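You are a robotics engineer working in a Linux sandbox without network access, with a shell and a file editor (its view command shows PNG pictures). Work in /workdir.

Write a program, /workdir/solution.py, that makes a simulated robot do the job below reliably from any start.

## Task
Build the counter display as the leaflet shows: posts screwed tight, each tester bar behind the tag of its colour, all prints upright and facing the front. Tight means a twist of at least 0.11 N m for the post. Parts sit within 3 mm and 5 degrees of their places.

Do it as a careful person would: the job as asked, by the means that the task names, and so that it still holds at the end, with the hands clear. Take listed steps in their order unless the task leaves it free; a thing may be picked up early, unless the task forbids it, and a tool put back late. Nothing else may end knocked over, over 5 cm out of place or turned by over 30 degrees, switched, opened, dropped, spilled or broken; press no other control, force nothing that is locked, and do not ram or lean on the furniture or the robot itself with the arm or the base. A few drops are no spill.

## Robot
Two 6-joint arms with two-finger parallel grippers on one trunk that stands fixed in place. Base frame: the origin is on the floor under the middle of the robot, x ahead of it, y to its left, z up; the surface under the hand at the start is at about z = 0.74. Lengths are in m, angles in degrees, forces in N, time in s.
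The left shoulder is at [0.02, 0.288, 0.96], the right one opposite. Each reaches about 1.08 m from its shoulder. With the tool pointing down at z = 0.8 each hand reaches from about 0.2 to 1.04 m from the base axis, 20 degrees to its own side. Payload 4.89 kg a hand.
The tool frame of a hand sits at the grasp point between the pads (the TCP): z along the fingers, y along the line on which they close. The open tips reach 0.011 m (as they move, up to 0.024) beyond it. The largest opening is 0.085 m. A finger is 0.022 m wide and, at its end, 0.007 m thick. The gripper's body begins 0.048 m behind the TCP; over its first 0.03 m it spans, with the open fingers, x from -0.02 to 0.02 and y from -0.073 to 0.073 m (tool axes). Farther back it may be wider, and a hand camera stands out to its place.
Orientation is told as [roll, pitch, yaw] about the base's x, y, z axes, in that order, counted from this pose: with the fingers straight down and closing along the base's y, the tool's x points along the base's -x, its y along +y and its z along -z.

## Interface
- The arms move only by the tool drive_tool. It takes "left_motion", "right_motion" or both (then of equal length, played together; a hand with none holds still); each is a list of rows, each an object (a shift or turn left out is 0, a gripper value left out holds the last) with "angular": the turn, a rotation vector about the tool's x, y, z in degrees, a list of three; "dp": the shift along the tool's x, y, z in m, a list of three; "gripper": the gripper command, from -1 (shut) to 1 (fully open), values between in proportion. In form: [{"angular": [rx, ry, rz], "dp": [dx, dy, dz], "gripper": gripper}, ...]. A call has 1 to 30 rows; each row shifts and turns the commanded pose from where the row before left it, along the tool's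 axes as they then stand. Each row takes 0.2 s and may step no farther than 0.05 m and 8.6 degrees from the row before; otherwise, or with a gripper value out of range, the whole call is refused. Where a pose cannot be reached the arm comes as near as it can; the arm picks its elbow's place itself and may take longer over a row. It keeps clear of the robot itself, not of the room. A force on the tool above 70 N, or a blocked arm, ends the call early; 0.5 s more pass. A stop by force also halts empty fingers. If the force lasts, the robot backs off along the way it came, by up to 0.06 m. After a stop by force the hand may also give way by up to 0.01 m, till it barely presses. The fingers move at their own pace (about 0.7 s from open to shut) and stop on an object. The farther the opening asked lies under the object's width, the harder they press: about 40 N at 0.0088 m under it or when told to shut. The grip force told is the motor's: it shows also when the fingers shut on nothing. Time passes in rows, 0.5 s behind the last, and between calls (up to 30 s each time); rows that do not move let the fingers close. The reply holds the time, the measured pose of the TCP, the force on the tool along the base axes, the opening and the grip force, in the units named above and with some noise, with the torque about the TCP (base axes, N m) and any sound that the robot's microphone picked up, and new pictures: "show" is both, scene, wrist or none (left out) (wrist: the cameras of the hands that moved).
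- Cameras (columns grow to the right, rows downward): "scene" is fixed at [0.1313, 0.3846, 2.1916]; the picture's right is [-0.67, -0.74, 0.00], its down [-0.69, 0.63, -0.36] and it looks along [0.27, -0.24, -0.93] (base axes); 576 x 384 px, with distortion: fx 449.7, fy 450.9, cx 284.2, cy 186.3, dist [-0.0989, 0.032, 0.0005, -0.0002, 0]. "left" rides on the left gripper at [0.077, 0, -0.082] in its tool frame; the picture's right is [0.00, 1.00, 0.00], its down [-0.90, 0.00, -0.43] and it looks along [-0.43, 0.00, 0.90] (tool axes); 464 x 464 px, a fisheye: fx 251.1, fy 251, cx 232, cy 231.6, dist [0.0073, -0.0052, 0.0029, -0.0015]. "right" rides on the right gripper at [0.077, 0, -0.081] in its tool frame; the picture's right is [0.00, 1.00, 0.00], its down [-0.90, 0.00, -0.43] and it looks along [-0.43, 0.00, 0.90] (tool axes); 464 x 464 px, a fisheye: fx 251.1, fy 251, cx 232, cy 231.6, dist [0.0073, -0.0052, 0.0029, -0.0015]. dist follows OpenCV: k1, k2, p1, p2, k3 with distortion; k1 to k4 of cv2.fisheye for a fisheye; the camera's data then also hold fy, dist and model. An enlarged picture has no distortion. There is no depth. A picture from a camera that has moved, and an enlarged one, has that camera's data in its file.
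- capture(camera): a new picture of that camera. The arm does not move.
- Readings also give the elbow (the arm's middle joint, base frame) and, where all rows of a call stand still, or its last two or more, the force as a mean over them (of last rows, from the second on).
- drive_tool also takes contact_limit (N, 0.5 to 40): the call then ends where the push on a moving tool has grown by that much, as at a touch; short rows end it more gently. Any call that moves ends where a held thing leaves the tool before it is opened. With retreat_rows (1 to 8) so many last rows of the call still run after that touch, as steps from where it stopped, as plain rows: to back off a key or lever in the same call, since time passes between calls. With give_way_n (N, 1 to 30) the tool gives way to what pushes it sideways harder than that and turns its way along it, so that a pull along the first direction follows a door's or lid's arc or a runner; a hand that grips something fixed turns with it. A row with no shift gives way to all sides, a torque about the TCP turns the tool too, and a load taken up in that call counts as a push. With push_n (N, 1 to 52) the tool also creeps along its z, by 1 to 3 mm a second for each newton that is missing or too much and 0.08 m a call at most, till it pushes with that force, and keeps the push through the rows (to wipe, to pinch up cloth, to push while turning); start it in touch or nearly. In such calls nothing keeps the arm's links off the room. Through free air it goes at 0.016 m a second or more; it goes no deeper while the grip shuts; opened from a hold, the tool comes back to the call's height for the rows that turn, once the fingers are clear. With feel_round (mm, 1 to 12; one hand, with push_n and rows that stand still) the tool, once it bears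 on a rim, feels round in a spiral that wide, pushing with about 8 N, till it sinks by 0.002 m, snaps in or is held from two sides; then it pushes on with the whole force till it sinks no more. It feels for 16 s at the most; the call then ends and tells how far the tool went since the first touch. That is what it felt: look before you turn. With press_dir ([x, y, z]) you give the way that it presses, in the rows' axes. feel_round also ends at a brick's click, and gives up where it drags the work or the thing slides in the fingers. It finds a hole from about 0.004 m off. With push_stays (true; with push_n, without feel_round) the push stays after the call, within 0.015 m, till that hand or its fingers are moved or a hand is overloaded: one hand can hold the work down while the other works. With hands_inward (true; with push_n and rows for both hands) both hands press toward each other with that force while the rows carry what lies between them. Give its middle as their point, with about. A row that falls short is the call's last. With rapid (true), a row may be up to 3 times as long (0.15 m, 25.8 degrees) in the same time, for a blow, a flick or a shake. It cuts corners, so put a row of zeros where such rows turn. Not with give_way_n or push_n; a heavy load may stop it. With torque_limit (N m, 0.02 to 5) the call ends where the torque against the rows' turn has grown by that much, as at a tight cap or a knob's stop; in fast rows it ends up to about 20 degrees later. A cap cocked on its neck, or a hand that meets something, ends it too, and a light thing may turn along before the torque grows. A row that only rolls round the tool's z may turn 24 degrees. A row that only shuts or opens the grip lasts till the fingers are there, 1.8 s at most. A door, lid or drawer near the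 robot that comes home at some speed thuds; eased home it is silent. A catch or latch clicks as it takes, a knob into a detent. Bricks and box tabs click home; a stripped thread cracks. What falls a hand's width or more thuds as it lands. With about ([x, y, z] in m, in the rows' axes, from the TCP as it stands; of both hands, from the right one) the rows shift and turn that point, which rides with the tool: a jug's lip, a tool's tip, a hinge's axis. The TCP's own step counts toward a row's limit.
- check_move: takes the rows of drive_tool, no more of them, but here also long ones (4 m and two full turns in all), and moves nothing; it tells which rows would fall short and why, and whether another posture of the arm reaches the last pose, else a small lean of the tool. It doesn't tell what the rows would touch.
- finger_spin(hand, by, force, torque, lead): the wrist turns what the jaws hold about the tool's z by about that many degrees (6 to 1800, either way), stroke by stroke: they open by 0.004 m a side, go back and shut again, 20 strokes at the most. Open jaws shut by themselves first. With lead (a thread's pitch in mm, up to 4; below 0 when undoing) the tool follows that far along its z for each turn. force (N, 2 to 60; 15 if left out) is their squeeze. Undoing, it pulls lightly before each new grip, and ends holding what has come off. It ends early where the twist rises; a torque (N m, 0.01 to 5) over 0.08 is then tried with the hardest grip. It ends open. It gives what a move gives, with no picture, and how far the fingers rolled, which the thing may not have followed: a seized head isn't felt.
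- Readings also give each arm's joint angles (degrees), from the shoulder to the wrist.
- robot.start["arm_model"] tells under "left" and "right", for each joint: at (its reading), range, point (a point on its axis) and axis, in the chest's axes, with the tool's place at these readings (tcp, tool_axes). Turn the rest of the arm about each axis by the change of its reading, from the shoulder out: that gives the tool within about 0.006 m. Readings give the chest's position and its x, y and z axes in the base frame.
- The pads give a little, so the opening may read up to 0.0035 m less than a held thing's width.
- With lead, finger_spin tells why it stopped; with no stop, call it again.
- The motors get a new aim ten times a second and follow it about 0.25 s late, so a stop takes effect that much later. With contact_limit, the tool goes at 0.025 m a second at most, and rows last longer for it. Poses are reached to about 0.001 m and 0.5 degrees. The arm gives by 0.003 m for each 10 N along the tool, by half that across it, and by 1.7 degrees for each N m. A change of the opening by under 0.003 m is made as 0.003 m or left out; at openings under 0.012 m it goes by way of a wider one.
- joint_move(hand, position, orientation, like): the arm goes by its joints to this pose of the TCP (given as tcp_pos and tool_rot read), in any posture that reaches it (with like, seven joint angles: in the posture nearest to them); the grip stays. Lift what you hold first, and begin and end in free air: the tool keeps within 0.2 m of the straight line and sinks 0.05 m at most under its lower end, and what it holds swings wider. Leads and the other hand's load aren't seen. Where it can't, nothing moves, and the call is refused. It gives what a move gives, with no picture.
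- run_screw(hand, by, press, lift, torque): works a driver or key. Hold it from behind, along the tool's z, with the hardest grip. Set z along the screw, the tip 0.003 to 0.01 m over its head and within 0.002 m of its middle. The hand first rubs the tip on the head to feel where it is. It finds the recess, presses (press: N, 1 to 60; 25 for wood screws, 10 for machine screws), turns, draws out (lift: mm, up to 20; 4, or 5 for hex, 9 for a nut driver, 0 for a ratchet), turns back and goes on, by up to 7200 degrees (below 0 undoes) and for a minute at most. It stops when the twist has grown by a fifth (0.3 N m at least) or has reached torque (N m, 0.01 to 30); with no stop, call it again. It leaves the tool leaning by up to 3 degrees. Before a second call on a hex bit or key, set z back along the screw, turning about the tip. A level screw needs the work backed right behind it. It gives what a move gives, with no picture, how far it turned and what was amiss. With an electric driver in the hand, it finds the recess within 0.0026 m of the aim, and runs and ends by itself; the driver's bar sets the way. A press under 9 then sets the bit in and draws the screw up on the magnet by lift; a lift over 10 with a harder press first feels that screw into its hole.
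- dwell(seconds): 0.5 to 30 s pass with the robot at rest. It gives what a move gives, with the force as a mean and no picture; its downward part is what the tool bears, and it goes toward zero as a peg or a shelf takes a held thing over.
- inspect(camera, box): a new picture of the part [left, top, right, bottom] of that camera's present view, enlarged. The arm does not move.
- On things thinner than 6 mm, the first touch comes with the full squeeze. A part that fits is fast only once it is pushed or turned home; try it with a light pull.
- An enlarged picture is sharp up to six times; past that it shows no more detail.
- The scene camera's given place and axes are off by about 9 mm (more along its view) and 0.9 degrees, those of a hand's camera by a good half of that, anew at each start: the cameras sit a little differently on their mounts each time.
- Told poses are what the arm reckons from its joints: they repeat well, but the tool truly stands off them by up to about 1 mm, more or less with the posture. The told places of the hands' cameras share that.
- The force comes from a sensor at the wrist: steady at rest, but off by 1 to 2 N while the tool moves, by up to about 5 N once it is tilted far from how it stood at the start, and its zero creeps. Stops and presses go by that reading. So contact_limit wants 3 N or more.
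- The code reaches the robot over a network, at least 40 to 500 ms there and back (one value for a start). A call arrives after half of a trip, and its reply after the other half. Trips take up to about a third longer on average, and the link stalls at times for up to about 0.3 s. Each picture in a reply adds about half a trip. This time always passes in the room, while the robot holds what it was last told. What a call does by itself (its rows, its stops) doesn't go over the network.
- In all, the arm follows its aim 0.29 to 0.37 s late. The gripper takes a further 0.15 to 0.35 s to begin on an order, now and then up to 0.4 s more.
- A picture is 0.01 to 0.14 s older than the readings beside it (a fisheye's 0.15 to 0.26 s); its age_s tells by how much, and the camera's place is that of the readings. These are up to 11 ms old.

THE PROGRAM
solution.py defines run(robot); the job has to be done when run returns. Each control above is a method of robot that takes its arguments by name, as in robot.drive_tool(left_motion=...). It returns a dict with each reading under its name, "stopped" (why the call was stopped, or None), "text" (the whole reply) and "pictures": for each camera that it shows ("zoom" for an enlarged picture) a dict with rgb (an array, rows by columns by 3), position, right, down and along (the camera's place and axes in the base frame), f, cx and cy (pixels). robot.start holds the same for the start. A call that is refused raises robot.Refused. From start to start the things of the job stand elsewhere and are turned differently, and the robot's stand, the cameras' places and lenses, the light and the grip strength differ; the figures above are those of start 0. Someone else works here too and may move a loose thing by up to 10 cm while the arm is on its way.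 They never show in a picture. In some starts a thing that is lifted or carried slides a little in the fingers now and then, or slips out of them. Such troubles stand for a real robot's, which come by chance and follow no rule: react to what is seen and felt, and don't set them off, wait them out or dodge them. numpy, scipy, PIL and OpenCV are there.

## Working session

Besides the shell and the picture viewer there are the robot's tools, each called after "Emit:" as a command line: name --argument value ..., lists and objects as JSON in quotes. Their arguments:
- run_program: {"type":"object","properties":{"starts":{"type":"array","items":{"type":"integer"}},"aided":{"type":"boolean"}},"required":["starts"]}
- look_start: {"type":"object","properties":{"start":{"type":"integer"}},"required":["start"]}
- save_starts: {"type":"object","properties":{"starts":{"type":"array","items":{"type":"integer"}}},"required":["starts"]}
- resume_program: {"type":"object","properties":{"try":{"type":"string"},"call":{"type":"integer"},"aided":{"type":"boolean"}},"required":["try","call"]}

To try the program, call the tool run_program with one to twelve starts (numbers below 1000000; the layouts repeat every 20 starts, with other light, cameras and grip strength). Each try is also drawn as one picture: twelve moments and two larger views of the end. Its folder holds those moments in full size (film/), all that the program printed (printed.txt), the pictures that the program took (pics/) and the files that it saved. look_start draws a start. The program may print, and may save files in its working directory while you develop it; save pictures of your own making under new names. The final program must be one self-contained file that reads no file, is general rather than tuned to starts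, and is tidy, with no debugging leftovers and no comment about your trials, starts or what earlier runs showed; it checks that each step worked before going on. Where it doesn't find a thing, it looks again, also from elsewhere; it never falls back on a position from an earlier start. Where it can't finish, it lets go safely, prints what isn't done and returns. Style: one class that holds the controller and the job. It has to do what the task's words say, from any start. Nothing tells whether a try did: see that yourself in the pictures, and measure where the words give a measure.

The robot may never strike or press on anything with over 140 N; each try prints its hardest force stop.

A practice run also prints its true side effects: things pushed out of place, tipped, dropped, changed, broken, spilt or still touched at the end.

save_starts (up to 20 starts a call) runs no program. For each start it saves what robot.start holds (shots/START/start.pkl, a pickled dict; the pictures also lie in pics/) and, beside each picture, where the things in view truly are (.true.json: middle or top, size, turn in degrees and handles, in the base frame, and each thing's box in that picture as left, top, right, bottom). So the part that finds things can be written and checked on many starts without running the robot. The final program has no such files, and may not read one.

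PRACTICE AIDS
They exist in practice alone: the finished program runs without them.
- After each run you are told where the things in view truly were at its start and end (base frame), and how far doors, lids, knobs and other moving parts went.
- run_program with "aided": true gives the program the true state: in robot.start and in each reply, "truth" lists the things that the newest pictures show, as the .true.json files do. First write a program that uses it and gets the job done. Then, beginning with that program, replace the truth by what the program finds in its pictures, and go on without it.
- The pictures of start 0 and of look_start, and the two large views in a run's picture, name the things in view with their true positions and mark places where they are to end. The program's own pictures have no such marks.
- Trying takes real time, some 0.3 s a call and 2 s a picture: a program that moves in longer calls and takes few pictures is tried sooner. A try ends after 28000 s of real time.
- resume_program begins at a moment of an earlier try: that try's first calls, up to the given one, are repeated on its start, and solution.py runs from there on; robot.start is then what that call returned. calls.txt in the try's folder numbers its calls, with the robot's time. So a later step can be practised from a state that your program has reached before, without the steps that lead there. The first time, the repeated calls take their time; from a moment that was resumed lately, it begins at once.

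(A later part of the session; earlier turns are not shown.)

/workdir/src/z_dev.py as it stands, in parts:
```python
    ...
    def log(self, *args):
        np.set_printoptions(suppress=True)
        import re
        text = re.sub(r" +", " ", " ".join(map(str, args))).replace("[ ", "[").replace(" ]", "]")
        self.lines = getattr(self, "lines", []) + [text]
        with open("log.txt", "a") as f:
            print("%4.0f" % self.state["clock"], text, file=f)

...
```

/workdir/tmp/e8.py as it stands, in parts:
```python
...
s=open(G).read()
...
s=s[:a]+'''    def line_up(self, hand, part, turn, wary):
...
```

View /workdir/tmp/a.png

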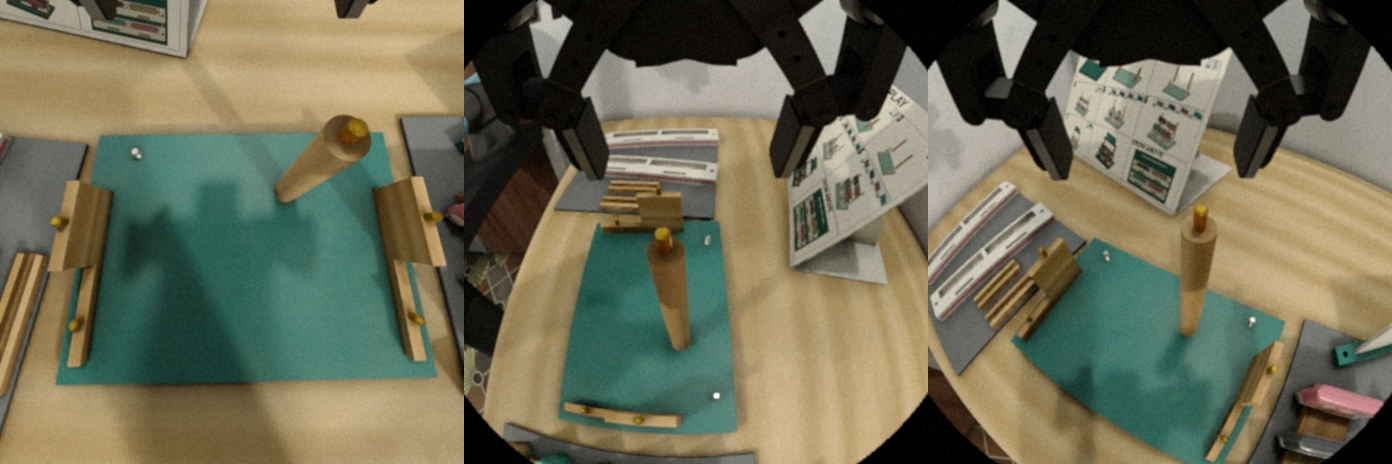

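```bash
cd /workdir; python - <<'EOF'
import re,glob,numpy as np
np.set_printoptions(precision=1,suppress=True)
v=lambda s:np.array(s.split(),float)
for f in sorted(glob.glob('runs/026*/log.txt')):
    for blk in open(f).read().split(' == ')[1:]:
        kind=blk.split('\n')[0]
        if kind not in('cheek','shelf'): continue
        H=re.findall(r'hold .*? \[(.*?)\] \[(.*?)\] \| err \[(.*?)\]',blk.split('peck')[0]); C=re.findall(r'follow base .*?\[(.*?)\] \[(.*?)\] \| err \[(.*?)\]',blk.split('peck')[0]); P=re.findall(r'peck \[(.*?)\] \[(.*?)\]',blk)
        if kind=='cheek' or len(P)>1: print(f[14:16],kind,'hold',v(H[-1][2]),'rot',sum(v(h[1]) for h in H),'base',v(C[-1][2]),'pecks',*[v(p[1]) for p in P][:9])
EOF
```

```text
67 cheek hold [-1.7 -0.3  0.6] rot [0.1 0.6 0.4] base [-1.4 -0.3 -0.2] pecks [ 0.7 -0.2 10.6] [ 0.8 -0.2 10.6] [ 0.2 -0.  10.3] [-0.5  0.2 10. ] [ 0.1 -0.1 -0.3]
67 cheek hold [-2.2 -0.2  0.3] rot [0.2 0.1 0.1] base [-1.8 -0.   0.1] pecks [-0.5 -0.3 10.2] [-0.3 -0.   0.3]
67 shelf hold [-1.2  0.5  0.6] rot [-0.2  0.4  0. ] base [-1.9  0.7  0. ] pecks [ 0.2  0.5 13.1] [ 0.4 -0.5  0.3]
70 cheek hold [-0.1 -0.2  0.6] rot [0.2 0.  0.9] base [ 3.6  0.8 -0.7] pecks [ 0.1 -0.2  1.3]
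70 cheek hold [-0.2 -0.5  1. ] rot [ 0.  -0.2  1. ] base [-4.1  1.6  0.7] pecks [-0.7 -0.8  0. ]
70 shelf hold [-0.3  0.6  1.6] rot [-0.2 -0.1  0.4] base [ 0.8  3.5 -0.2] pecks [ 0.3 -0.8 15. ] [-0.1 -0.  14.9] [-0.3  0.4 14.8] [ 0.8  0.9 15.2] [-0.7 -0.4  8.7] [ 0.3 -0.1 14.1] [-0.1  0.4 14.4] [-1.  -0.5  0.6]
72 cheek hold [-2.1  0.4  0.5] rot [ 0.2  0.2 -0.1] base [-1.4  0.6  0.3] pecks [ 0.2 -0.2 10.4] [0.  0.4 0.1]
72 cheek hold [-0.5  1.2 -0.2] rot [-0.2  1.6 -0.2] base [-1.8  1.1 -0.4] pecks [ 1.1 -0.4 -0.3]
73 cheek hold [-0.   0.6  0.4] rot [-0.7  0.9  0.5] base [ 0.9  1.1 -0.3] pecks [0.1 0.  0.1]
73 cheek hold [ 0.3  1.  -0.1] rot [0.  0.1 0.1] base [-0.3  1.5 -0.4] pecks [-0.2 -0.4 10.3] [ 0.6  0.  11. ] [-0.2 -0.1  0. ]
73 shelf hold [1.  0.5 0.5] rot [0.  0.2 0.2] base [ 0.2  1.7 -0.9] pecks [ 0.3 -0.1  8. ] [-0.2  0.7  0.8]
74 cheek hold [0.5 0.6 1.3] rot [0.4 0.  0.4] base [0.7 0.8 0.2] pecks [ 0.  -0.6 11.1] [-0.1 -0.4 11.2] [-0.2  0.1  0.8]
74 cheek hold [ 0.9  0.6 -0. ] rot [-0.5  1.2  0.3] base [-1.   1.1  1. ] pecks [ 0.8 -0.3  9.5] [-0.1 -0.5  8.9] [-0.1  0.3  8.9] [1.  0.2 9.7] [ 0.   0.1 -0.4]
75 cheek hold [1.7 0.6 0.3] rot [ 0.1 -0.1  0.6] base [ 2.6  1.  -0.6] pecks [ 0.2 -0.1 10.9] [-0.7 -0.4  0.5]
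75 cheek hold [1.9 0.3 0.5] rot [-0.1  0.7  0.4] base [0.3 1.2 0.7] pecks [-0.4 -0.5  0.1]
```

```bash
cd /workdir; wc -l src/*; cat src/a_head.py
```

```text
  369 src/a_head.py
  190 src/b_motion.py
   87 src/c_vision.py
   16 src/collect.py
  269 src/d_fit.py
  151 src/e_find.py
  192 src/f_grasp.py
  186 src/g_job.py
    4 src/y_tail.py
   41 src/z_dev.py
 1505 total
"""Builds the counter display: cheeks, posts, shelves, tags, tester bars and header.

Parts are found by fitting their shapes to the hand cameras' pictures. A pose is a 4 x 4
matrix in the robot's base frame. A part's own frame has its origin under its middle, x to
the back of the finished display, y to the left and z up. Shapes are given in millimetres.
"""
import itertools
from types import SimpleNamespace as Record

import cv2
import numpy as np
from scipy.spatial.transform import Rotation

MM = 0.001
DEG = np.pi / 180
X, Y, Z = np.eye(3)
SIDE = {"left": 1, "right": -1}
OTHER = {"left": "right", "right": "left"}
DOWN = np.diag([-1.0, 1.0, -1.0, 1.0])
LENS = np.array([0.077, 0.0, -0.082])
HUB = {"left": np.array([0.06, 0.42, 0.96]), "right": np.array([0.06, -0.42, 0.96])}
PARKING = {"left": (0.38, 0.36, 1.1), "right": (0.38, -0.45, 1.1)}

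# A colour is a stretch in (log red/green, log blue/green), a slack round it and a range of
# log brightness, all counted from the table's wood.
COLOURS = {
    "teal": ((-0.38, 0.21), (-1.3, 0.17), 0.08, -2.0, 0.1),
    "white": ((-0.11, 0.19), (-0.14, 0.25), 0.05, -0.15, 1.0),
    "wood": ((0.06, -0.12), (0.35, -0.5), 0.08, -1.8, -0.25),
    "mint": ((-0.5, 0.18), (-1.1, 0.2), 0.09, -0.9, 0.3),
    "rose": ((0.1, 0.3), (0.3, 0.38), 0.07, -1.1, 0.2),
    "oat": ((-0.05, 0.04), (-0.03, -0.04), 0.05, -0.7, 0.3),
    "charcoal": ((-0.13, 0.24), (-0.18, 0.33), 0.05, -2.5, -0.55),
}

# blocks: x, y and z range, rounding, colour.  rods: x, y, z range, radius, colour.
# pockets: x and y range, z.  holes: x, y, z, radius.  marks: x, y and z range, colour.
# pillow: x, y, z and rounding along one long edge of a pack, from its middle to its fin.
SHAPES = {
    "base": dict(
        blocks=[(-104, 104, -155, 155, 0, 18, 0, "teal")],
        rods=[(82, y, 18, 31, 4, None) for y in (110, -110)],
        pockets=[(-88.5, 44.5, y - 5.5, y + 5.5, 18) for y in (136, -136)]),
    "cheek": dict(
        blocks=[(4, 66, -5, 5, 0, 88, 0.6, "wood"), (-66, 4, -5, 5, 0, 28, 0.6, "wood")],
        rods=[(36, 0, 88, 101, 3.5, None), (-36, 0, 28, 41, 3.5, None)]),
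    "post": dict(rods=[(0, 0, 0, 190, 11, "wood"), (0, 0, 190, 205, 3.5, None)]),
    "shelf": dict(
        blocks=[(-28, 28, -146, 146, 0, 18, 0, "white")],
        pockets=[(-0.4, 22.2, y - 59.4, y + 59.4, 18) for y in (64, -64)]
        + [(-23.5, -16.7, y - 23.5, y + 23.5, 18) for y in (64, -64)],
        holes=[(0, y, 18, 3.9) for y in (136, -136)],
        marks=[(-29, -27, -146, 146, 0, 18, None)]),
    "tag": dict(blocks=[(-3, 3, -23, 23, 0, 27, 0.6, "own")], marks=[(-4, 4, -24, 24, 0, 14, None)]),
    "bar": dict(
        blocks=[(-10.5, 10.5, -41, 41, 0, 61, 8, None), (-0.4, 0.4, -57.3, 57.3, 0, 61, 0, None)],
        pillow=[(10, 0, 60.5, 5.6), (10, 35.6, 58.8, 3.9), (9.7, 41.4, 57.4, 5), (8, 47.1, 58.7, 1.4),
                (3.9, 50, 58.6, 1.3), (1.5, 52.3, 59, 0)],
        marks=[(-11, 11, -40, 40, 46, 62, "own"), (-1, 1, -58, 58, -1, 60, None)]),
    "header": dict(
        blocks=[(-13, 13, -124, 124, 0, 12, 0, "teal"), (-3, 3, -95, 95, 12, 91, 0, "teal")],
        holes=[(0, y, 12, 4.7) for y in (110, -110)],
        marks=[(-2.9, 4, -96, 96, 13, 92, "white")]),
}

# The leaflet's order: kind, colour, index of the part that carries it (0 is the base), place on that.
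LEAFLET = [
    ("cheek", None, 0, (-22, 136, 6)), ("cheek", None, 0, (-22, -136, 6)),
    ("post", None, 0, (82, 110, 18)), ("post", None, 0, (82, -110, 18)),
    ("shelf", None, 0, (-58, 0, 34)), ("shelf", None, 0, (14, 0, 94)),
    ("tag", "mint", 5, (-20.1, 64, 7)), ("tag", "rose", 5, (-20.1, -64, 7)),
    ("tag", "charcoal", 6, (-20.1, 64, 7)), ("tag", "oat", 6, (-20.1, -64, 7)),
    ("bar", "mint", 5, (10.9, 64, 6)), ("bar", "rose", 5, (10.9, -64, 6)),
    ("bar", "charcoal", 6, (10.9, 64, 6)), ("bar", "oat", 6, (10.9, -64, 6)),
    ("header", None, 0, (82, 0, 208)),
]
THREAD = 6 * MM
TWIST = 0.17

# How deep a part goes into its seat, from what depth on it may be pushed, and its play in x and y.
FITS = {"cheek": (12, 5, 0.6, 0.6), "post": (7, 2, 0.8, 0.8), "shelf": (14, 2, 1.2, 1.2),
        "tag": (11, 2, 0.4, 0.5), "bar": (12, 2, 0.8, 1.8), "header": (15, 2, 1.8, 1.8)}

# Ways to take a part, the best first: closing axis, width, point for the pads to cover.
GRASPS = {
    "cheek": [(Y, 10, (22, 0, 72)), (X, 62, (35, 0, 55))],
    "post": [(Y, 22, (0, 0, 162)), (Y, 22, (0, 0, 100))],
    "shelf": [(X, 56, (0, y, 11)) for y in (0, 45, -45)] + [(Z, 18, (x, 0, 9)) for x in (20, -20)],
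    "tag": [(X, 6, (0, 0, 22.5)), (Y, 46, (0, 0, 12))],
    "bar": [(X, 21, (0, 0, 52))] + [(Z, 61, (0, y, 30.5)) for y in (28, -28)],
    "header": [(X, 6, (0, y, 70)) for y in (0, 55, -55)] + [(Z, 12, (x, 0, 6)) for x in (9, -9)],
}

# How a part that doesn't stand upright may lie, as turns in degrees.
LYING = {"base": [], "cheek": [90 * X, -90 * X], "post": [90 * X], "shelf": [90 * Y, -90 * Y, 180 * Y],
         "tag": [90 * Y], "bar": [90 * Y], "header": [97 * Y, -97 * Y]}

# Stretches of the table round the base (x and y range) and the parts that are sought there first.
ZONES = [((-250, 150, 160, 560), ("shelf", "cheek")), ((-230, 100, -500, -170), ("post", "bar", "tag")),
         ((0, 350, -500, -100), ("header",)), ((-330, -110, -220, 220), ()), ((110, 330, -200, 160), ())]

# Spaces round the base that the hands keep out of: the wall, the leaflet and the shop's stock.
KEEP_OUT = [(-900, 900, 620, 900, 0, 1500), (165, 600, 80, 620, 0, 280), (-300, 600, -900, -520, 0, 90)]

# Scores of a fit: worth a closer look, enough to follow a known part, to accept a find, beyond doubt.
MAYBE, SEEN, FOUND, SURE = 0.23, 0.33, 0.44, 0.55
STANDOFF = 0.07


#DEV{
class Spy:
    def __init__(self, robot):
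        self.inner, self.truth = robot, {}

    def __getattr__(self, name):
        call = getattr(self.inner, name)
        if name not in ("capture", "inspect"):
            return call

        def wrapped(**k):
            reply = call(**k)
            self.truth = reply.get("truth") or (self.truth if name == "inspect" else [])
            return reply
        return wrapped


#DEV}
def frame(shift=(0, 0, 0), turn=(0, 0, 0)):
    """The pose, or stack of poses, with this position and rotation vector."""
    shift, turn = np.broadcast_arrays(np.asarray(shift, float), np.asarray(turn, float))
    pose = np.tile(np.eye(4), shift.shape[:-1] + (1, 1))
    rotation = Rotation.from_rotvec(turn.reshape(-1, 3).copy()).as_matrix()
    pose[..., :3, :3] = rotation.reshape(shift.shape + (3,))
    pose[..., :3, 3] = shift
    return pose


def from_axes(x, y, z, origin=(0, 0, 0)):
    pose = np.eye(4)
    pose[:3] = np.column_stack([x, y, z, origin])
    return pose


def inverse(pose):
    return np.linalg.inv(pose)


def carry(pose, points):
    """Points (..., n, 3) moved by poses (..., 4, 4)."""
    return points @ np.swapaxes(pose[..., :3, :3], -1, -2) + pose[..., None, :3, 3]


def unit(vectors):
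    return vectors / (np.linalg.norm(vectors, axis=-1, keepdims=True) + 1e-12)


def difference(start, end):
    """The shift and the turn, in base axes, that lead from one pose to another."""
    turn = Rotation.from_matrix(end[:3, :3] @ start[:3, :3].T).as_rotvec()
    return end[:3, 3] - start[:3, 3], turn


def between(start, end, shares):
    """Poses at these shares of the straight way from one pose to another."""
    shift, turn = difference(start, end)
    shares = np.asarray(shares, float)[..., None]
    poses = frame(turn=shares * turn) @ start
    poses[..., :3, 3] = start[:3, 3] + shares * shift
    return poses


def square(middle, reach):
    """The x and y range round a point."""
    return np.repeat(middle[:2], 2) + np.array([-1, 1, -1, 1]) * reach


def boxes_of(ranges, scale=MM):
    """Boxes (pose of the middle, half sizes) for rows of x, y and z ranges."""
    ranges = np.array(ranges, float).reshape(-1, 3, 2) * scale
    return frame(ranges.mean(2)), np.abs(ranges[..., 1] - ranges[..., 0]) / 2


def joined(groups):
    return tuple(np.concatenate(column) for column in zip(*groups))


def box_gaps(poses, half, others, other_half):
    """Least gap between each of the boxes (..., n) and any of the other boxes (m)."""
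    flat = poses.reshape(-1, 4, 4)
    half = np.broadcast_to(half, poses.shape[:-2] + (3,)).reshape(-1, 3)
    back = inverse(others)
    middles = carry(back, flat[:, :3, 3])
    rough = np.linalg.norm(np.maximum(np.abs(middles) - other_half[:, None], 0), axis=2)
    j, i = np.nonzero(rough - np.linalg.norm(half, axis=1) < 0.03)
    own = np.swapaxes(back[j, :3, :3] @ flat[i, :3, :3], 1, 2)
    crossed = np.cross(np.eye(3)[:, None], own[:, None]).reshape(-1, 9, 3) + 1e-7 * Z
    axes = np.concatenate([np.broadcast_to(np.eye(3), own.shape), own, unit(crossed)], 1)
    apart = (np.abs(axes @ middles[j, i][..., None]) - np.abs(axes) @ other_half[j][..., None]
             - np.abs(axes @ np.swapaxes(own, 1, 2)) @ half[i][..., None])
    gaps = np.full(len(flat), 0.03)
    np.minimum.at(gaps, i, apart[..., 0].max(1, initial=-1))
    return gaps.reshape(poses.shape[:-2])


def ray_box(origins, rays, pose, half):
    """How far the rays run till they meet the box; infinite where they miss it."""
    start = (origins - pose[:3, 3]) @ pose[:3, :3]
    rays = rays @ pose[:3, :3] + 1e-12
    low, high = (-half - start) / rays, (half - start) / rays
    enter, leave = np.minimum(low, high).max(-1), np.maximum(low, high).min(-1)
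    return np.where((enter < leave) & (leave > 0), enter, np.inf)


def fingertip(width):
    """How far the fingertips reach beyond the TCP at this opening."""
    return np.sqrt(0.0575 ** 2 - (width / 2 - 0.0055) ** 2) - 0.033


def gripper_boxes(width):
    """The gripper in its tool frame; the last box is its camera."""
    pad, tip = width / 2 / MM, fingertip(width) / MM
    knuckle, wide = pad + 31, 62 + 0.28 * pad
    finger = [(11, pad, pad + 7.5, tip - 6, tip), (11, pad, pad + 14.5, tip - 43, tip - 6),
              (14, pad + 2, knuckle, tip - 53, tip - 43),
              (15, pad + 2, (knuckle + wide) / 2, tip - 72, tip - 53),
              (19, 10, wide, -78 - 0.4 * pad, tip - 72)]
    return boxes_of([(-x, x, s * a, s * b, c, d) for x, a, b, c, d in finger for s in (1, -1)]
                    + [(-20, 20, -38, 38, -100, -48), (-36, 36, -36, 36, -200, -95),
                       (-58, -30, -18, 18, -125, -84), (66, 100, -20, 20, -118, -80)])


def make_shape(blocks=(), rods=(), pockets=(), holes=(), pillow=(), marks=()):
    """Samples of a shape's edges and coloured faces, and the boxes that it fills."""
    edges, skin = [], []
    ranges = [b[:6] for b in blocks] + [(x - r, x + r, y - r, y + r, a, b) for x, y, a, b, r, _ in rods]
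    limits = np.array(ranges, float).reshape(-1, 3, 2)
    pitch = max(np.ptp(limits) / 30, 2.5)

    def spaced(start, end, least=5):
        count = max(least, int(np.linalg.norm(end - start) / pitch))
        return start + (np.arange(count)[:, None] + 1) / (count + 1) * (end - start)

    def buried(point, own):
        inside = ((point > limits[..., 0]) & (point < limits[..., 1])).all(1)
        return np.delete(inside, own).any()

    def line(start, end, first, second, radius=0, own=-1):
        for point in spaced(start, end):
            rim = point + radius * unit(first + second)
            if own < 0 or not any(buried(rim + s * (first - second), own) for s in (1, -1)):
                edges.append((point, unit(end - start), first, second, radius, own))

    def around(count):
        return [np.cos(a) * X + np.sin(a) * Y for a in np.arange(count) * 2 * np.pi / count]

    def paint(point, normal, colour, own):
        for mark in marks:
            if (mark[0:6:2] <= point).all() and (point <= mark[1:6:2]).all():
                colour = mark[6]
        if colour and not buried(point + normal, own):
            skin.append((point, normal, colour))

    for own, (*_, radius, colour) in enumerate(blocks):
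        middle, half = limits[own].mean(1), np.ptp(limits[own], axis=1) / 2
        for (a, b, c), s in itertools.product([(X, Y, Z), (Y, Z, X), (Z, X, Y)], (1, -1)):
            for t in (1, -1) if colour else ():
                corner, run = middle + (s * a + t * b) * (half - radius), c * (half - radius)
                line(corner - run, corner + run, s * a, t * b, radius, own)
            inner = np.maximum(half - radius, half / 2)
            for u, v in itertools.product(spaced(-b * inner, b * inner, 1), spaced(-c * inner, c * inner, 1)):
                paint(middle + s * a * half + u + v, s * a, colour, own)
    for own, (x, y, low, high, radius, colour) in enumerate(rods, len(blocks)):
        foot, head = np.array([x, y, low], float), np.array([x, y, high], float)
        for out in around(4):
            line(foot, head, out, np.cross(Z, out), radius, own)
        for out in around(20 if colour else 0):
            edges += [(end + radius * out, np.cross(Z, out), up, out, 0, own) for end, up in ((foot, -Z), (head, Z))]
            for point in spaced(foot, head)[::3]:
                paint(point + radius * out, out, colour, own)
    for x0, x1, y0, y1, z in pockets:
        corners = np.array([(x0, y0, z), (x1, y0, z), (x1, y1, z), (x0, y1, z)], float)
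        for start, end in zip(corners, np.roll(corners, -1, 0)):
            line(start, end, Z, np.cross(Z, unit(end - start)))
    for sx, sy, sz in itertools.product((1, -1), repeat=3) if pillow else ():
        middle = limits[0].mean(1)
        knots = (np.array(pillow)[:, :3] - middle) * (sx, sy, sz) + middle
        for start, end, (*_, radius) in zip(knots, knots[1:], pillow):
            along = unit(end - start)
            out, up = unit(np.cross(along, Z)) * sx * sy, unit(np.cross(X, along)) * sy * sz
            edges += [(point - radius * (out + up), along, up, out, radius, int(radius < 2))
                      for point in spaced(start, end, 3)]
            if start[1] and sz > 0:
                edges += [(point - 2 * out, Z, before, out, 2, 1)
                          for point in spaced(start * (1, 1, 0) + 6 * Z, start - 6 * Z)[::2]]
            before = out
        fin = middle + sy * limits[1, 1, 1] * Y
        edges += [(fin + (sx + 2) * sz * z * Z, Z, unit(X + 0.1 * sy * Y), unit(0.1 * sy * Y - X), 0, 1) for z in (6, 9)]
    for x, y, z, radius in holes:
        edges += [((x, y, z) + radius * out, np.cross(Z, out), Z, -out, 0, -1) for out in around(8)]

    return packed(edges, skin, limits)


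def packed(edges, skin, limits):
    """A shape in metres, its samples shuffled so that any first few stand for the whole."""
    order = np.random.default_rng(0).permutation
    point, along, first, second, radius, owner = map(np.array, zip(*[edges[i] for i in order(len(edges))]))
    spot, facing, colour = map(np.array, zip(*[skin[i] for i in order(len(skin))[:120]]))
    corners = np.array(list(itertools.chain(*[itertools.product(*limit) for limit in limits]))) * MM
    return Record(point=point * MM, along=along, first=first, second=second, radius=radius * MM, owner=owner,
                  spot=spot * MM, facing=facing, colour=colour, boxes=boxes_of(limits), corners=corners,
                  middle=(corners.min(0) + corners.max(0)) / 2, size=np.linalg.norm(np.ptp(corners, axis=0)),
                  edges=edges, skin=skin, limits=limits)


def assemble(pieces):
    """One shape out of several, each with its shift, without the samples that lie under another piece."""
    edges, skin, limits = [], [], []
    for shape, shift in pieces:
        edges += [(point + shift, *rest, own + len(limits) * (own >= 0)) for point, *rest, own in shape.edges]
        skin += [(point + shift, *rest) for point, *rest in shape.skin]
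        limits += list(shape.limits + np.array(shift)[:, None])
    low, high = np.array(limits).transpose(2, 0, 1)

    def covered(point):
        return ((low[:, :2] < point[:2]).all(1) & (point[:2] < high[:, :2]).all(1) & (point[2] < low[:, 2] + 13)).any()

    return packed([edge for edge in edges if not covered(edge[0] + (edge[4] + 1) * (edge[2] + edge[3]))],
                  [spot for spot in skin if spot[1][2] > 0 and not covered(spot[0] + Z)], np.array(limits))


def make_grasps(shape, ways):
    """Tool poses in the part's frame, from all sides and to several depths, with their widths and costs."""
    grasps = []
    for rank, (axis, width, anchor) in enumerate(ways):
        alongs = carry(frame(turn=np.arange(0, 360, 15)[:, None] * DEG * axis), np.roll(axis, 1)[None])[:, 0]
        poses, half = gripper_boxes((width + 3) * MM)
        for along, past, closing in itertools.product(alongs, (8, 4.5, 1.5), (axis, -axis)):
            origin = np.multiply(anchor, MM) + (past * MM - fingertip(width * MM)) * along
            tool = from_axes(np.cross(closing, along), closing, along, origin)
            if box_gaps(tool @ poses, half, *shape.boxes).min() > MM:
                grasps.append(Record(tool=tool, width=width * MM, cost=min(rank, 1) + (8 - past) * 0.12))
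    return grasps


def project(view, points, camera=None):
    """Pixels of points, and the points' distances from the camera."""
    camera = view.camera if camera is None else camera
    local = (points - camera[:3, 3]) @ camera[:3, :3]
    across = np.hypot(local[..., 0], local[..., 1]) + 1e-9
    if view.lens is None:
        scale = 1 / np.maximum(local[..., 2], 1e-3)
    else:
        angle = np.arctan2(across, local[..., 2])
        scale = angle * np.polyval(view.lens, angle * angle) / across
    return local[..., :2] * scale[..., None] * view.focal + view.centre, np.hypot(across, local[..., 2])


def outline(shape, poses, eye, count=None):
    """Where the shape's edges lie as seen from the eye, which show, and which are its silhouette."""
    point, first, second, radius = (a[:count] for a in (shape.point, shape.first, shape.second, shape.radius))
    eyes = np.einsum("...ji,...j->...i", poses[..., :3, :3], eye - poses[..., :3, 3])
    a = eyes @ first.T - (point * first).sum(1) - radius / 2
    b = eyes @ second.T - (point * second).sum(1) - radius / 2
    rim = (a > 0) != (b > 0)
    out = unit(np.where(rim, np.abs(b), 1)[..., None] * first + np.where(rim, np.abs(a), 1)[..., None] * second)
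    back = np.swapaxes(poses[..., :3, :3], -1, -2)
    shows = rim | ((a > 0) & (radius < 1.5 * MM))
    return carry(poses, point + radius[:, None] * out), shape.along[:count] @ back, out @ back, shows, rim
```

```bash
cd /workdir; cat src/b_motion.py src/c_vision.py
```

```text
class DisplayBuilder:
    """Looks, plans and drives both arms to build the display. A failed step raises RuntimeError."""

    def __init__(self, robot):
        self.robot = robot
        self.robot = Spy(robot)  #DEV
        self.state = robot.start
        self.random = np.random.default_rng(0)
        self.shapes = {kind: make_shape(**spec) for kind, spec in SHAPES.items()}
        self.grasps = {kind: make_grasps(self.shapes[kind], ways) for kind, ways in GRASPS.items()}
        self.skew = {hand: np.eye(4) for hand in SIDE}
        self.mount = {hand: np.eye(4) for hand in SIDE}
        self.aim = {hand: self.tool(hand) for hand in SIDE}
        self.held = {hand: None for hand in SIDE}
        self.table = 0.74
        self.base = self.thing("base")
        self.things = [self.base] + [self.thing(kind, colour) for kind, colour, _, _ in LEAFLET]
        self.built = self.thing("base")
        self.built.members = [self.base]
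        for part, (_, _, carrier, place) in zip(self.things[1:], LEAFLET):
            part.carrier, part.seat = self.things[carrier], frame(np.multiply(place, MM))
        self.room = [boxes_of([(-1, 0.15, -1, 1, 0, 2)], 1)]
        self.unseen = []
        self.wall = 0.6
        self.wood, self.first_view = {}, {}
        for hand in SIDE:
            self.view_of(hand, robot.start["pictures"][hand])

    def thing(self, kind, colour=None):
        return Record(kind=kind, colour=colour, name=f"{colour} {kind}" if colour else kind,
                      shape=self.shapes[kind], pose=None, hold=None, grasp=None, carrier=None, seat=None,
                      placed=False, lost=True, tried=[], doubts=[], members=[])

    # ------------------------------------------------------------------ driving

    def tool(self, hand):
        """The tool's pose as read, brought in line with the place of its camera in the last picture."""
        turn = Rotation.from_euler("xyz", self.state[hand + "_tool_rot"], degrees=True).as_rotvec()
        return frame(self.state[hand + "_tcp_pos"], turn) @ DOWN @ self.skew[hand]

    def width(self, hand):
        return self.state[hand + "_grip_width"]

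    def offset(self, hand, pose):
        """How far the tool is from this pose, a degree counting as 2.5 mm."""
        shift, turn = map(np.linalg.norm, difference(self.tool(hand), pose))
        return max(shift, 2.5 * MM * turn / DEG)

    def drive(self, hand, *poses, step=0.04, **limits):
        """Moves the tool straight through these poses; tells whether it got there."""
        stations = [self.aim[hand]]
        for pose in poses:
            shift, turn = map(np.linalg.norm, difference(stations[-1], pose))
            count = int(max(shift / step, turn / (7 * DEG))) + 1
            stations.extend(between(stations[-1], pose, np.arange(1, count + 1) / count))
        steps = inverse(np.array(stations[:-1])) @ np.array(stations[1:])
        turns = Rotation.from_matrix(steps[:, :3, :3]).as_rotvec(degrees=True)
        rows = [{"dp": s[:3, 3].tolist(), "angular": t.tolist()} for s, t in zip(steps, turns)]
        rows += [] if limits else [{"dp": [0, 0, 0]}] * 2
        for first in range(0, len(rows), 30):
            self.state = self.robot.drive_tool(**{hand + "_motion": rows[first:first + 30]}, **limits)
            if self.state["stopped"]:
                break
        arrived = not self.state["stopped"] and self.offset(hand, poses[-1]) < 0.005
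        if not arrived and not (limits and "changed by as much" in (self.state["stopped"] or "")): self.log("  !stop", hand, (self.state["stopped"] or "")[:60], *[v.round(3) for v in difference(self.tool(hand), poses[-1])], self.state[hand + "_tcp_pos"], self.state[hand + "_tool_rot"])  #DEV
        reached = poses[-1] if arrived else min(stations, key=lambda pose: self.offset(hand, pose))
        self.aim[hand] = between(reached, self.tool(hand), 0.3 if arrived or self.offset(hand, reached) < 0.003 else 1)
        self.check_hold(hand)
        return arrived

    def grip(self, hand, width):
        command = float(np.clip(width / 0.0425 - 1, -1, 1))
        self.state = self.robot.drive_tool(**{hand + "_motion": [{"gripper": command}]})

    def holder(self, part):
        return next((hand for hand in SIDE if self.held[hand] is part), None)

    def check_hold(self, hand):
        """Keeps track of the part in this hand, and raises if it has left the fingers."""
        part = self.held[hand]
        if part:
            if self.width(hand) < part.grasp.width - 0.004 or self.state[hand + "_finger_force"] < 5:
                self.held[hand] = None
                part.pose, part.lost = self.tool(hand) @ part.hold, True
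                raise RuntimeError(f"the {part.name} has left the fingers")
            part.pose = self.tool(hand) @ part.hold

    # ------------------------------------------------------------------ planning

    def arm(self, hand, tools):
        """For tool poses: which the arm reaches, its last joint's angle, and its three wrist housings."""
        side, hub, along = SIDE[hand], HUB[hand], tools[:, :3, 2]
        wrist = tools[:, :3, 3] - 0.242 * along
        offset = wrist - hub
        span = np.hypot(offset[:, 0], offset[:, 1])
        heading = np.arctan2(offset[:, 1], offset[:, 0]) + side * np.arcsin(0.1333 / np.maximum(span, 0.14))
        lateral = np.stack([-np.sin(heading), np.cos(heading), 0 * heading], 1)
        link = np.cross(along, lateral)
        middle = wrist - 0.1 * unit(link)
        outer = middle + side * 0.1333 * lateral
        roll = np.arctan2((link * tools[:, :3, 1]).sum(1), -(link * tools[:, :3, 0]).sum(1))
        reach = np.linalg.norm(outer - hub, axis=1)
        good = ((reach > 0.25) & (reach < 0.805) & (span > 0.25) & (np.abs(roll) < 165 * DEG)
                & (np.linalg.norm(link, axis=1) > 0.45) & (unit(link)[:, 2] > -0.6) & (along[:, 2] < 0.1)
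                & (outer[:, 1] + np.abs(lateral) @ (0.06, 0.055, 0) + 0.01 < self.wall))
        return good, roll, np.stack([wrist, middle, outer], 1)

    def placed_boxes(self, things):
        return [(t.pose @ t.shape.boxes[0], t.shape.boxes[1]) for t in things if not t.lost]

    def obstacles(self, *ignored):
        """Boxes of the room and of all things that are neither in a hand nor named here."""
        skipped = [id(t) for t in (*ignored, *self.held.values())]
        table = boxes_of([(0, 2, -2, 2, 0, self.table)], 1)
        return joined([table] + self.room + self.unseen + self.placed_boxes([t for t in self.things if id(t) not in skipped]))

    def clearance(self, hand, tools, width, obstacles, load=None):
        """Least gap of the hand, its wrist and its load to the obstacles; -1 where out of reach."""
        good, _, housings = self.arm(hand, tools)
        poses, half = joined([gripper_boxes(width)] + ([load] if load else []))
        gaps = np.full(len(tools), -1.0)
        gaps[good] = np.minimum(box_gaps(tools[good, None] @ poses, half, *obstacles).min(1),
                                box_gaps(frame(housings[good]), np.full(3, 0.045), *obstacles).min(1))
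        return gaps

    def other_arm(self, hand):
        """Boxes of the other hand and of its wrist."""
        other = self.tool(OTHER[hand])
        poses, half = gripper_boxes(self.width(OTHER[hand]))
        return [(other @ poses, half), (frame(self.arm(OTHER[hand], other[None])[2][0]), np.full((3, 3), 0.06))]

    def surroundings(self, hand):
        """All obstacles to this hand, the other arm and what that holds included."""
        part = None if self.held[hand] else self.held[OTHER[hand]]
        return joined([self.obstacles()] + self.other_arm(hand) + self.placed_boxes([part] if part else []))

    def route(self, hand, start, goal, width, obstacles, load=None):
        """Waypoints that rise, cross well clear of the obstacles and come down on the goal, or None."""
        obstacles = joined([obstacles, boxes_of([(0, 2, -2, 2, 0, self.table + 0.02)], 1)])
        nudges = np.linspace(0, 1, 300)[:, None] * self.random.normal(size=(2, 300, 3))
        nearby = start @ frame(0.01 * nudges[0], 3 * DEG * nudges[1])
        start = nearby[self.arm(hand, nearby)[0].argmax()]

        def raised(pose, margin):
            poses = frame(np.arange(0, max(0.01, 1.22 - pose[2, 3]), 0.03)[:, None] * Z) @ pose
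            gaps = self.clearance(hand, poses, width, obstacles, load)
            free = np.logical_and.accumulate(gaps[1:] > min(gaps[0], 0) - MM)
            return poses[np.append(True, free) & (gaps > margin)]

        def crossing(a, b, bulge):
            rolls = self.arm(hand, np.array([a, b]))[1]
            a, b = np.array([a, b]) @ frame(turn=-rolls[:, None] * Z)
            shift, turn = map(np.linalg.norm, difference(a, b))
            count = (shift + np.linalg.norm(bulge)) / 0.02 + (turn + np.ptp(rolls)) / (5 * DEG)
            shares = np.linspace(0, 1, int(count) + 2)[:, None]
            poses = between(a, b, shares[:, 0]) @ frame(turn=(rolls[0] + shares * (rolls[1] - rolls[0])) * Z)
            return frame(np.sin(np.pi * shares) * bulge) @ poses

        def length(way):
            a, b, bulge = way
            return a[2, 3] + b[2, 3] + np.linalg.norm(a[:3, 3] - b[:3, 3]) + 1.5 * np.linalg.norm(bulge)

        bulges = [up * Z - near * X for up in (0, 0.06, 0.12) for near in (0, 0.1, 0.2)]
        for margin in (0.025, 0.015, 0.006):
            for way in sorted(itertools.product(raised(start, margin), raised(goal, margin), bulges), key=length)[:300]:
                poses = crossing(*way)
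                if all(self.clearance(hand, some, width, obstacles, load).min() > margin for some in (poses[::5], poses)):
                    return [poses[0], *poses[:-1:5], poses[-1], poses[-1], goal]
        return None

    def load(self, part, hold):
        return hold @ part.shape.boxes[0], part.shape.boxes[1]

    def travel(self, hand, *goals):
        """Takes the hand, with what it holds, round all known obstacles to the first of these poses with a free way."""
        part = self.held[hand]
        for goal in goals:
            way = self.route(hand, self.tool(hand), goal, self.width(hand), self.surroundings(hand),
                             part and self.load(part, part.hold))
            if way:
                if self.drive(hand, *way):
                    return
                raise RuntimeError(f"the {hand} hand was stopped on its way")
        raise RuntimeError(f"no free way for the {hand} hand")

    def park(self, hand):
        if np.linalg.norm(self.tool(hand)[:3, 3] - PARKING[hand]) > 0.02:
            self.travel(hand, frame(PARKING[hand]) @ DOWN)

    # ------------------------------------------------------------------ seeing

    def view_of(self, hand, picture):
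        """A picture with its camera, its colours and the distances to its edges by direction."""
        rgb = picture["rgb"].astype(np.float32)
        view = Record(hand=hand, tool=self.tool(hand), width=self.width(hand), rgb=cv2.GaussianBlur(rgb, (0, 0), 0.7),
                      told=from_axes(*(picture[key] for key in ("right", "down", "along", "position"))),
                      focal=np.array([picture["f"], picture.get("fy", picture["f"])]),
                      centre=np.array([picture["cx"], picture["cy"]]), limit=np.array(rgb.shape[1::-1]) - 1,
                      lens=[*picture["dist"][3::-1], 1] if picture.get("model") == "fisheye" else None)
        view.raw = picture  #DEV
        first = self.first_view.setdefault(hand, view)
        view.tool = view.told @ inverse(first.told) @ first.tool
        view.camera = self.camera(view, self.mount[hand])
        skew = inverse(self.tool(hand)) @ view.tool
        self.skew[hand], self.aim[hand] = self.skew[hand] @ skew, self.aim[hand] @ skew
        across = (np.stack(np.meshgrid(*[np.arange(1.5, n, 4) for n in view.limit]), -1) - view.centre) / view.focal
        radius = np.linalg.norm(across, axis=2, keepdims=True)
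        view.rays = unit(np.dstack([across, radius / np.tan(radius) if view.lens else np.ones_like(radius)]))

        tone = np.log(view.rgb + 25)
        slopes = np.stack([cv2.Sobel(tone, cv2.CV_32F, *order) / 8 for order in ((1, 0), (0, 1))])
        channel = (slopes ** 2).sum(0).argmax(2)
        dx, dy = np.take_along_axis(slopes, channel[None, ..., None], 3)[..., 0]
        view.faint = max(0.012, 2.2 * np.median(np.hypot(dx, dy)))
        edges = cv2.Canny(*(np.int16(d / view.faint * 100) for d in (dx, dy)), 100, 160, L2gradient=True) > 0
        direction = np.arctan2(dy, dx)
        view.edge_distance = np.stack([
            cv2.distanceTransform(np.uint8(~edges | (np.abs(np.sin(direction - k * np.pi / 8)) > 0.35)), cv2.DIST_L2, 3)
            for k in range(8)])

        red, green, blue = np.log(cv2.GaussianBlur(rgb, (0, 0), 1.2) + 4).transpose(2, 0, 1)
        hues = np.dstack([red - green, blue - green, green])
        if hand not in self.wood:
            below = hues[1::4, 1::4][(view.rays @ view.camera[:3, :3].T)[..., 2] < -0.6]
            bright = below[below[:, 2] > np.median(below[:, 2])]
            warmth = bright[:, 0] - bright[:, 1]
            self.wood[hand] = np.median(bright[warmth > np.percentile(warmth, 65)], axis=0)
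        view.hues, view.likeness = hues - self.wood[hand], {}
        return view

    def camera(self, view, mount):
        return view.tool @ mount @ inverse(view.tool) @ view.told

    def photograph(self, hand, points=None):
        """A picture from where the hand is, enlarged on these points if they are given."""
        if points is not None:
            first = self.first_view[hand]
            pixels = project(first, points, self.tool(hand) @ inverse(first.tool) @ self.camera(first, self.mount[hand]))[0]
            low, high = np.clip([pixels.min(0) - 12, pixels.max(0) + 12], 0, first.limit)
            side = max((high - low).max(), 90)
            if side < 260:
                corner = np.clip((low + high - side) / 2, 0, first.limit - side)
                box = [int(v) for v in (*corner, *(corner + side))]
                return self.view_of(hand, self.robot.inspect(camera=hand, box=box)["pictures"]["zoom"])
        return self.view_of(hand, self.robot.capture(camera=hand)["pictures"][hand])

    def viewpoints(self, hand, points, distance, count, facing=None):
        """Pictures of these points from several directions, the first from above or most nearly along an axis."""
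        self.park(OTHER[hand])
        target = (points.min(0) + points.max(0)) / 2
        leans = [(0, 0, 0)] + [lean * DEG * np.array([np.cos(a), np.sin(a), 0])
                               for lean in (15, 28, 40) for a in np.arange(8) * np.pi / 4]
        poses = (frame(turn=leans)[:, None] @ frame(turn=np.arange(12)[:, None] * 30 * DEG * Z) @ DOWN).reshape(-1, 4, 4)
        poses[:, :3, 3] = target - poses[:, :3, :3] @ (LENS + distance * unit(Z - 0.15 * X))
        poses = poses[(self.clearance(hand, poses, self.width(hand), self.surroundings(hand)) > 0.025)
                      & (np.abs(self.arm(hand, poses)[1]) < 115 * DEG)]

        def turns(pose):
            return Rotation.from_matrix(poses[:, :3, :3] @ pose[:3, :3].T).magnitude()

        views = []
        while len(views) < count and len(poses):
            cost = (2 * np.linalg.norm(poses[:, :3, 3] - self.tool(hand)[:3, 3], axis=1)
                    + 0.4 * turns(self.tool(hand)) + (3 if views else 8) * (1 + poses[:, 2, 2]))
            if facing is not None:
                sight = poses[:, :3, :3] @ unit(Z - 0.15 * X)
                cost -= (2 if views else 10) * np.where(facing[0], sight[:, 0], np.abs(sight @ facing))
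            if views:
                cost -= np.min([(0.2 + 0.3 * count) * np.minimum(turns(view.tool), 1.3)
                                + 4 * np.minimum(np.linalg.norm(poses[:, :3, 2] - view.tool[:3, 2], axis=1), 0.45)
                                for view in views], axis=0)
            self.travel(hand, *poses[cost.argsort()[:40:5]])
            views.append(self.photograph(hand, points))
            poses = poses[turns(self.tool(hand)) > 5 * DEG]
        return views
```

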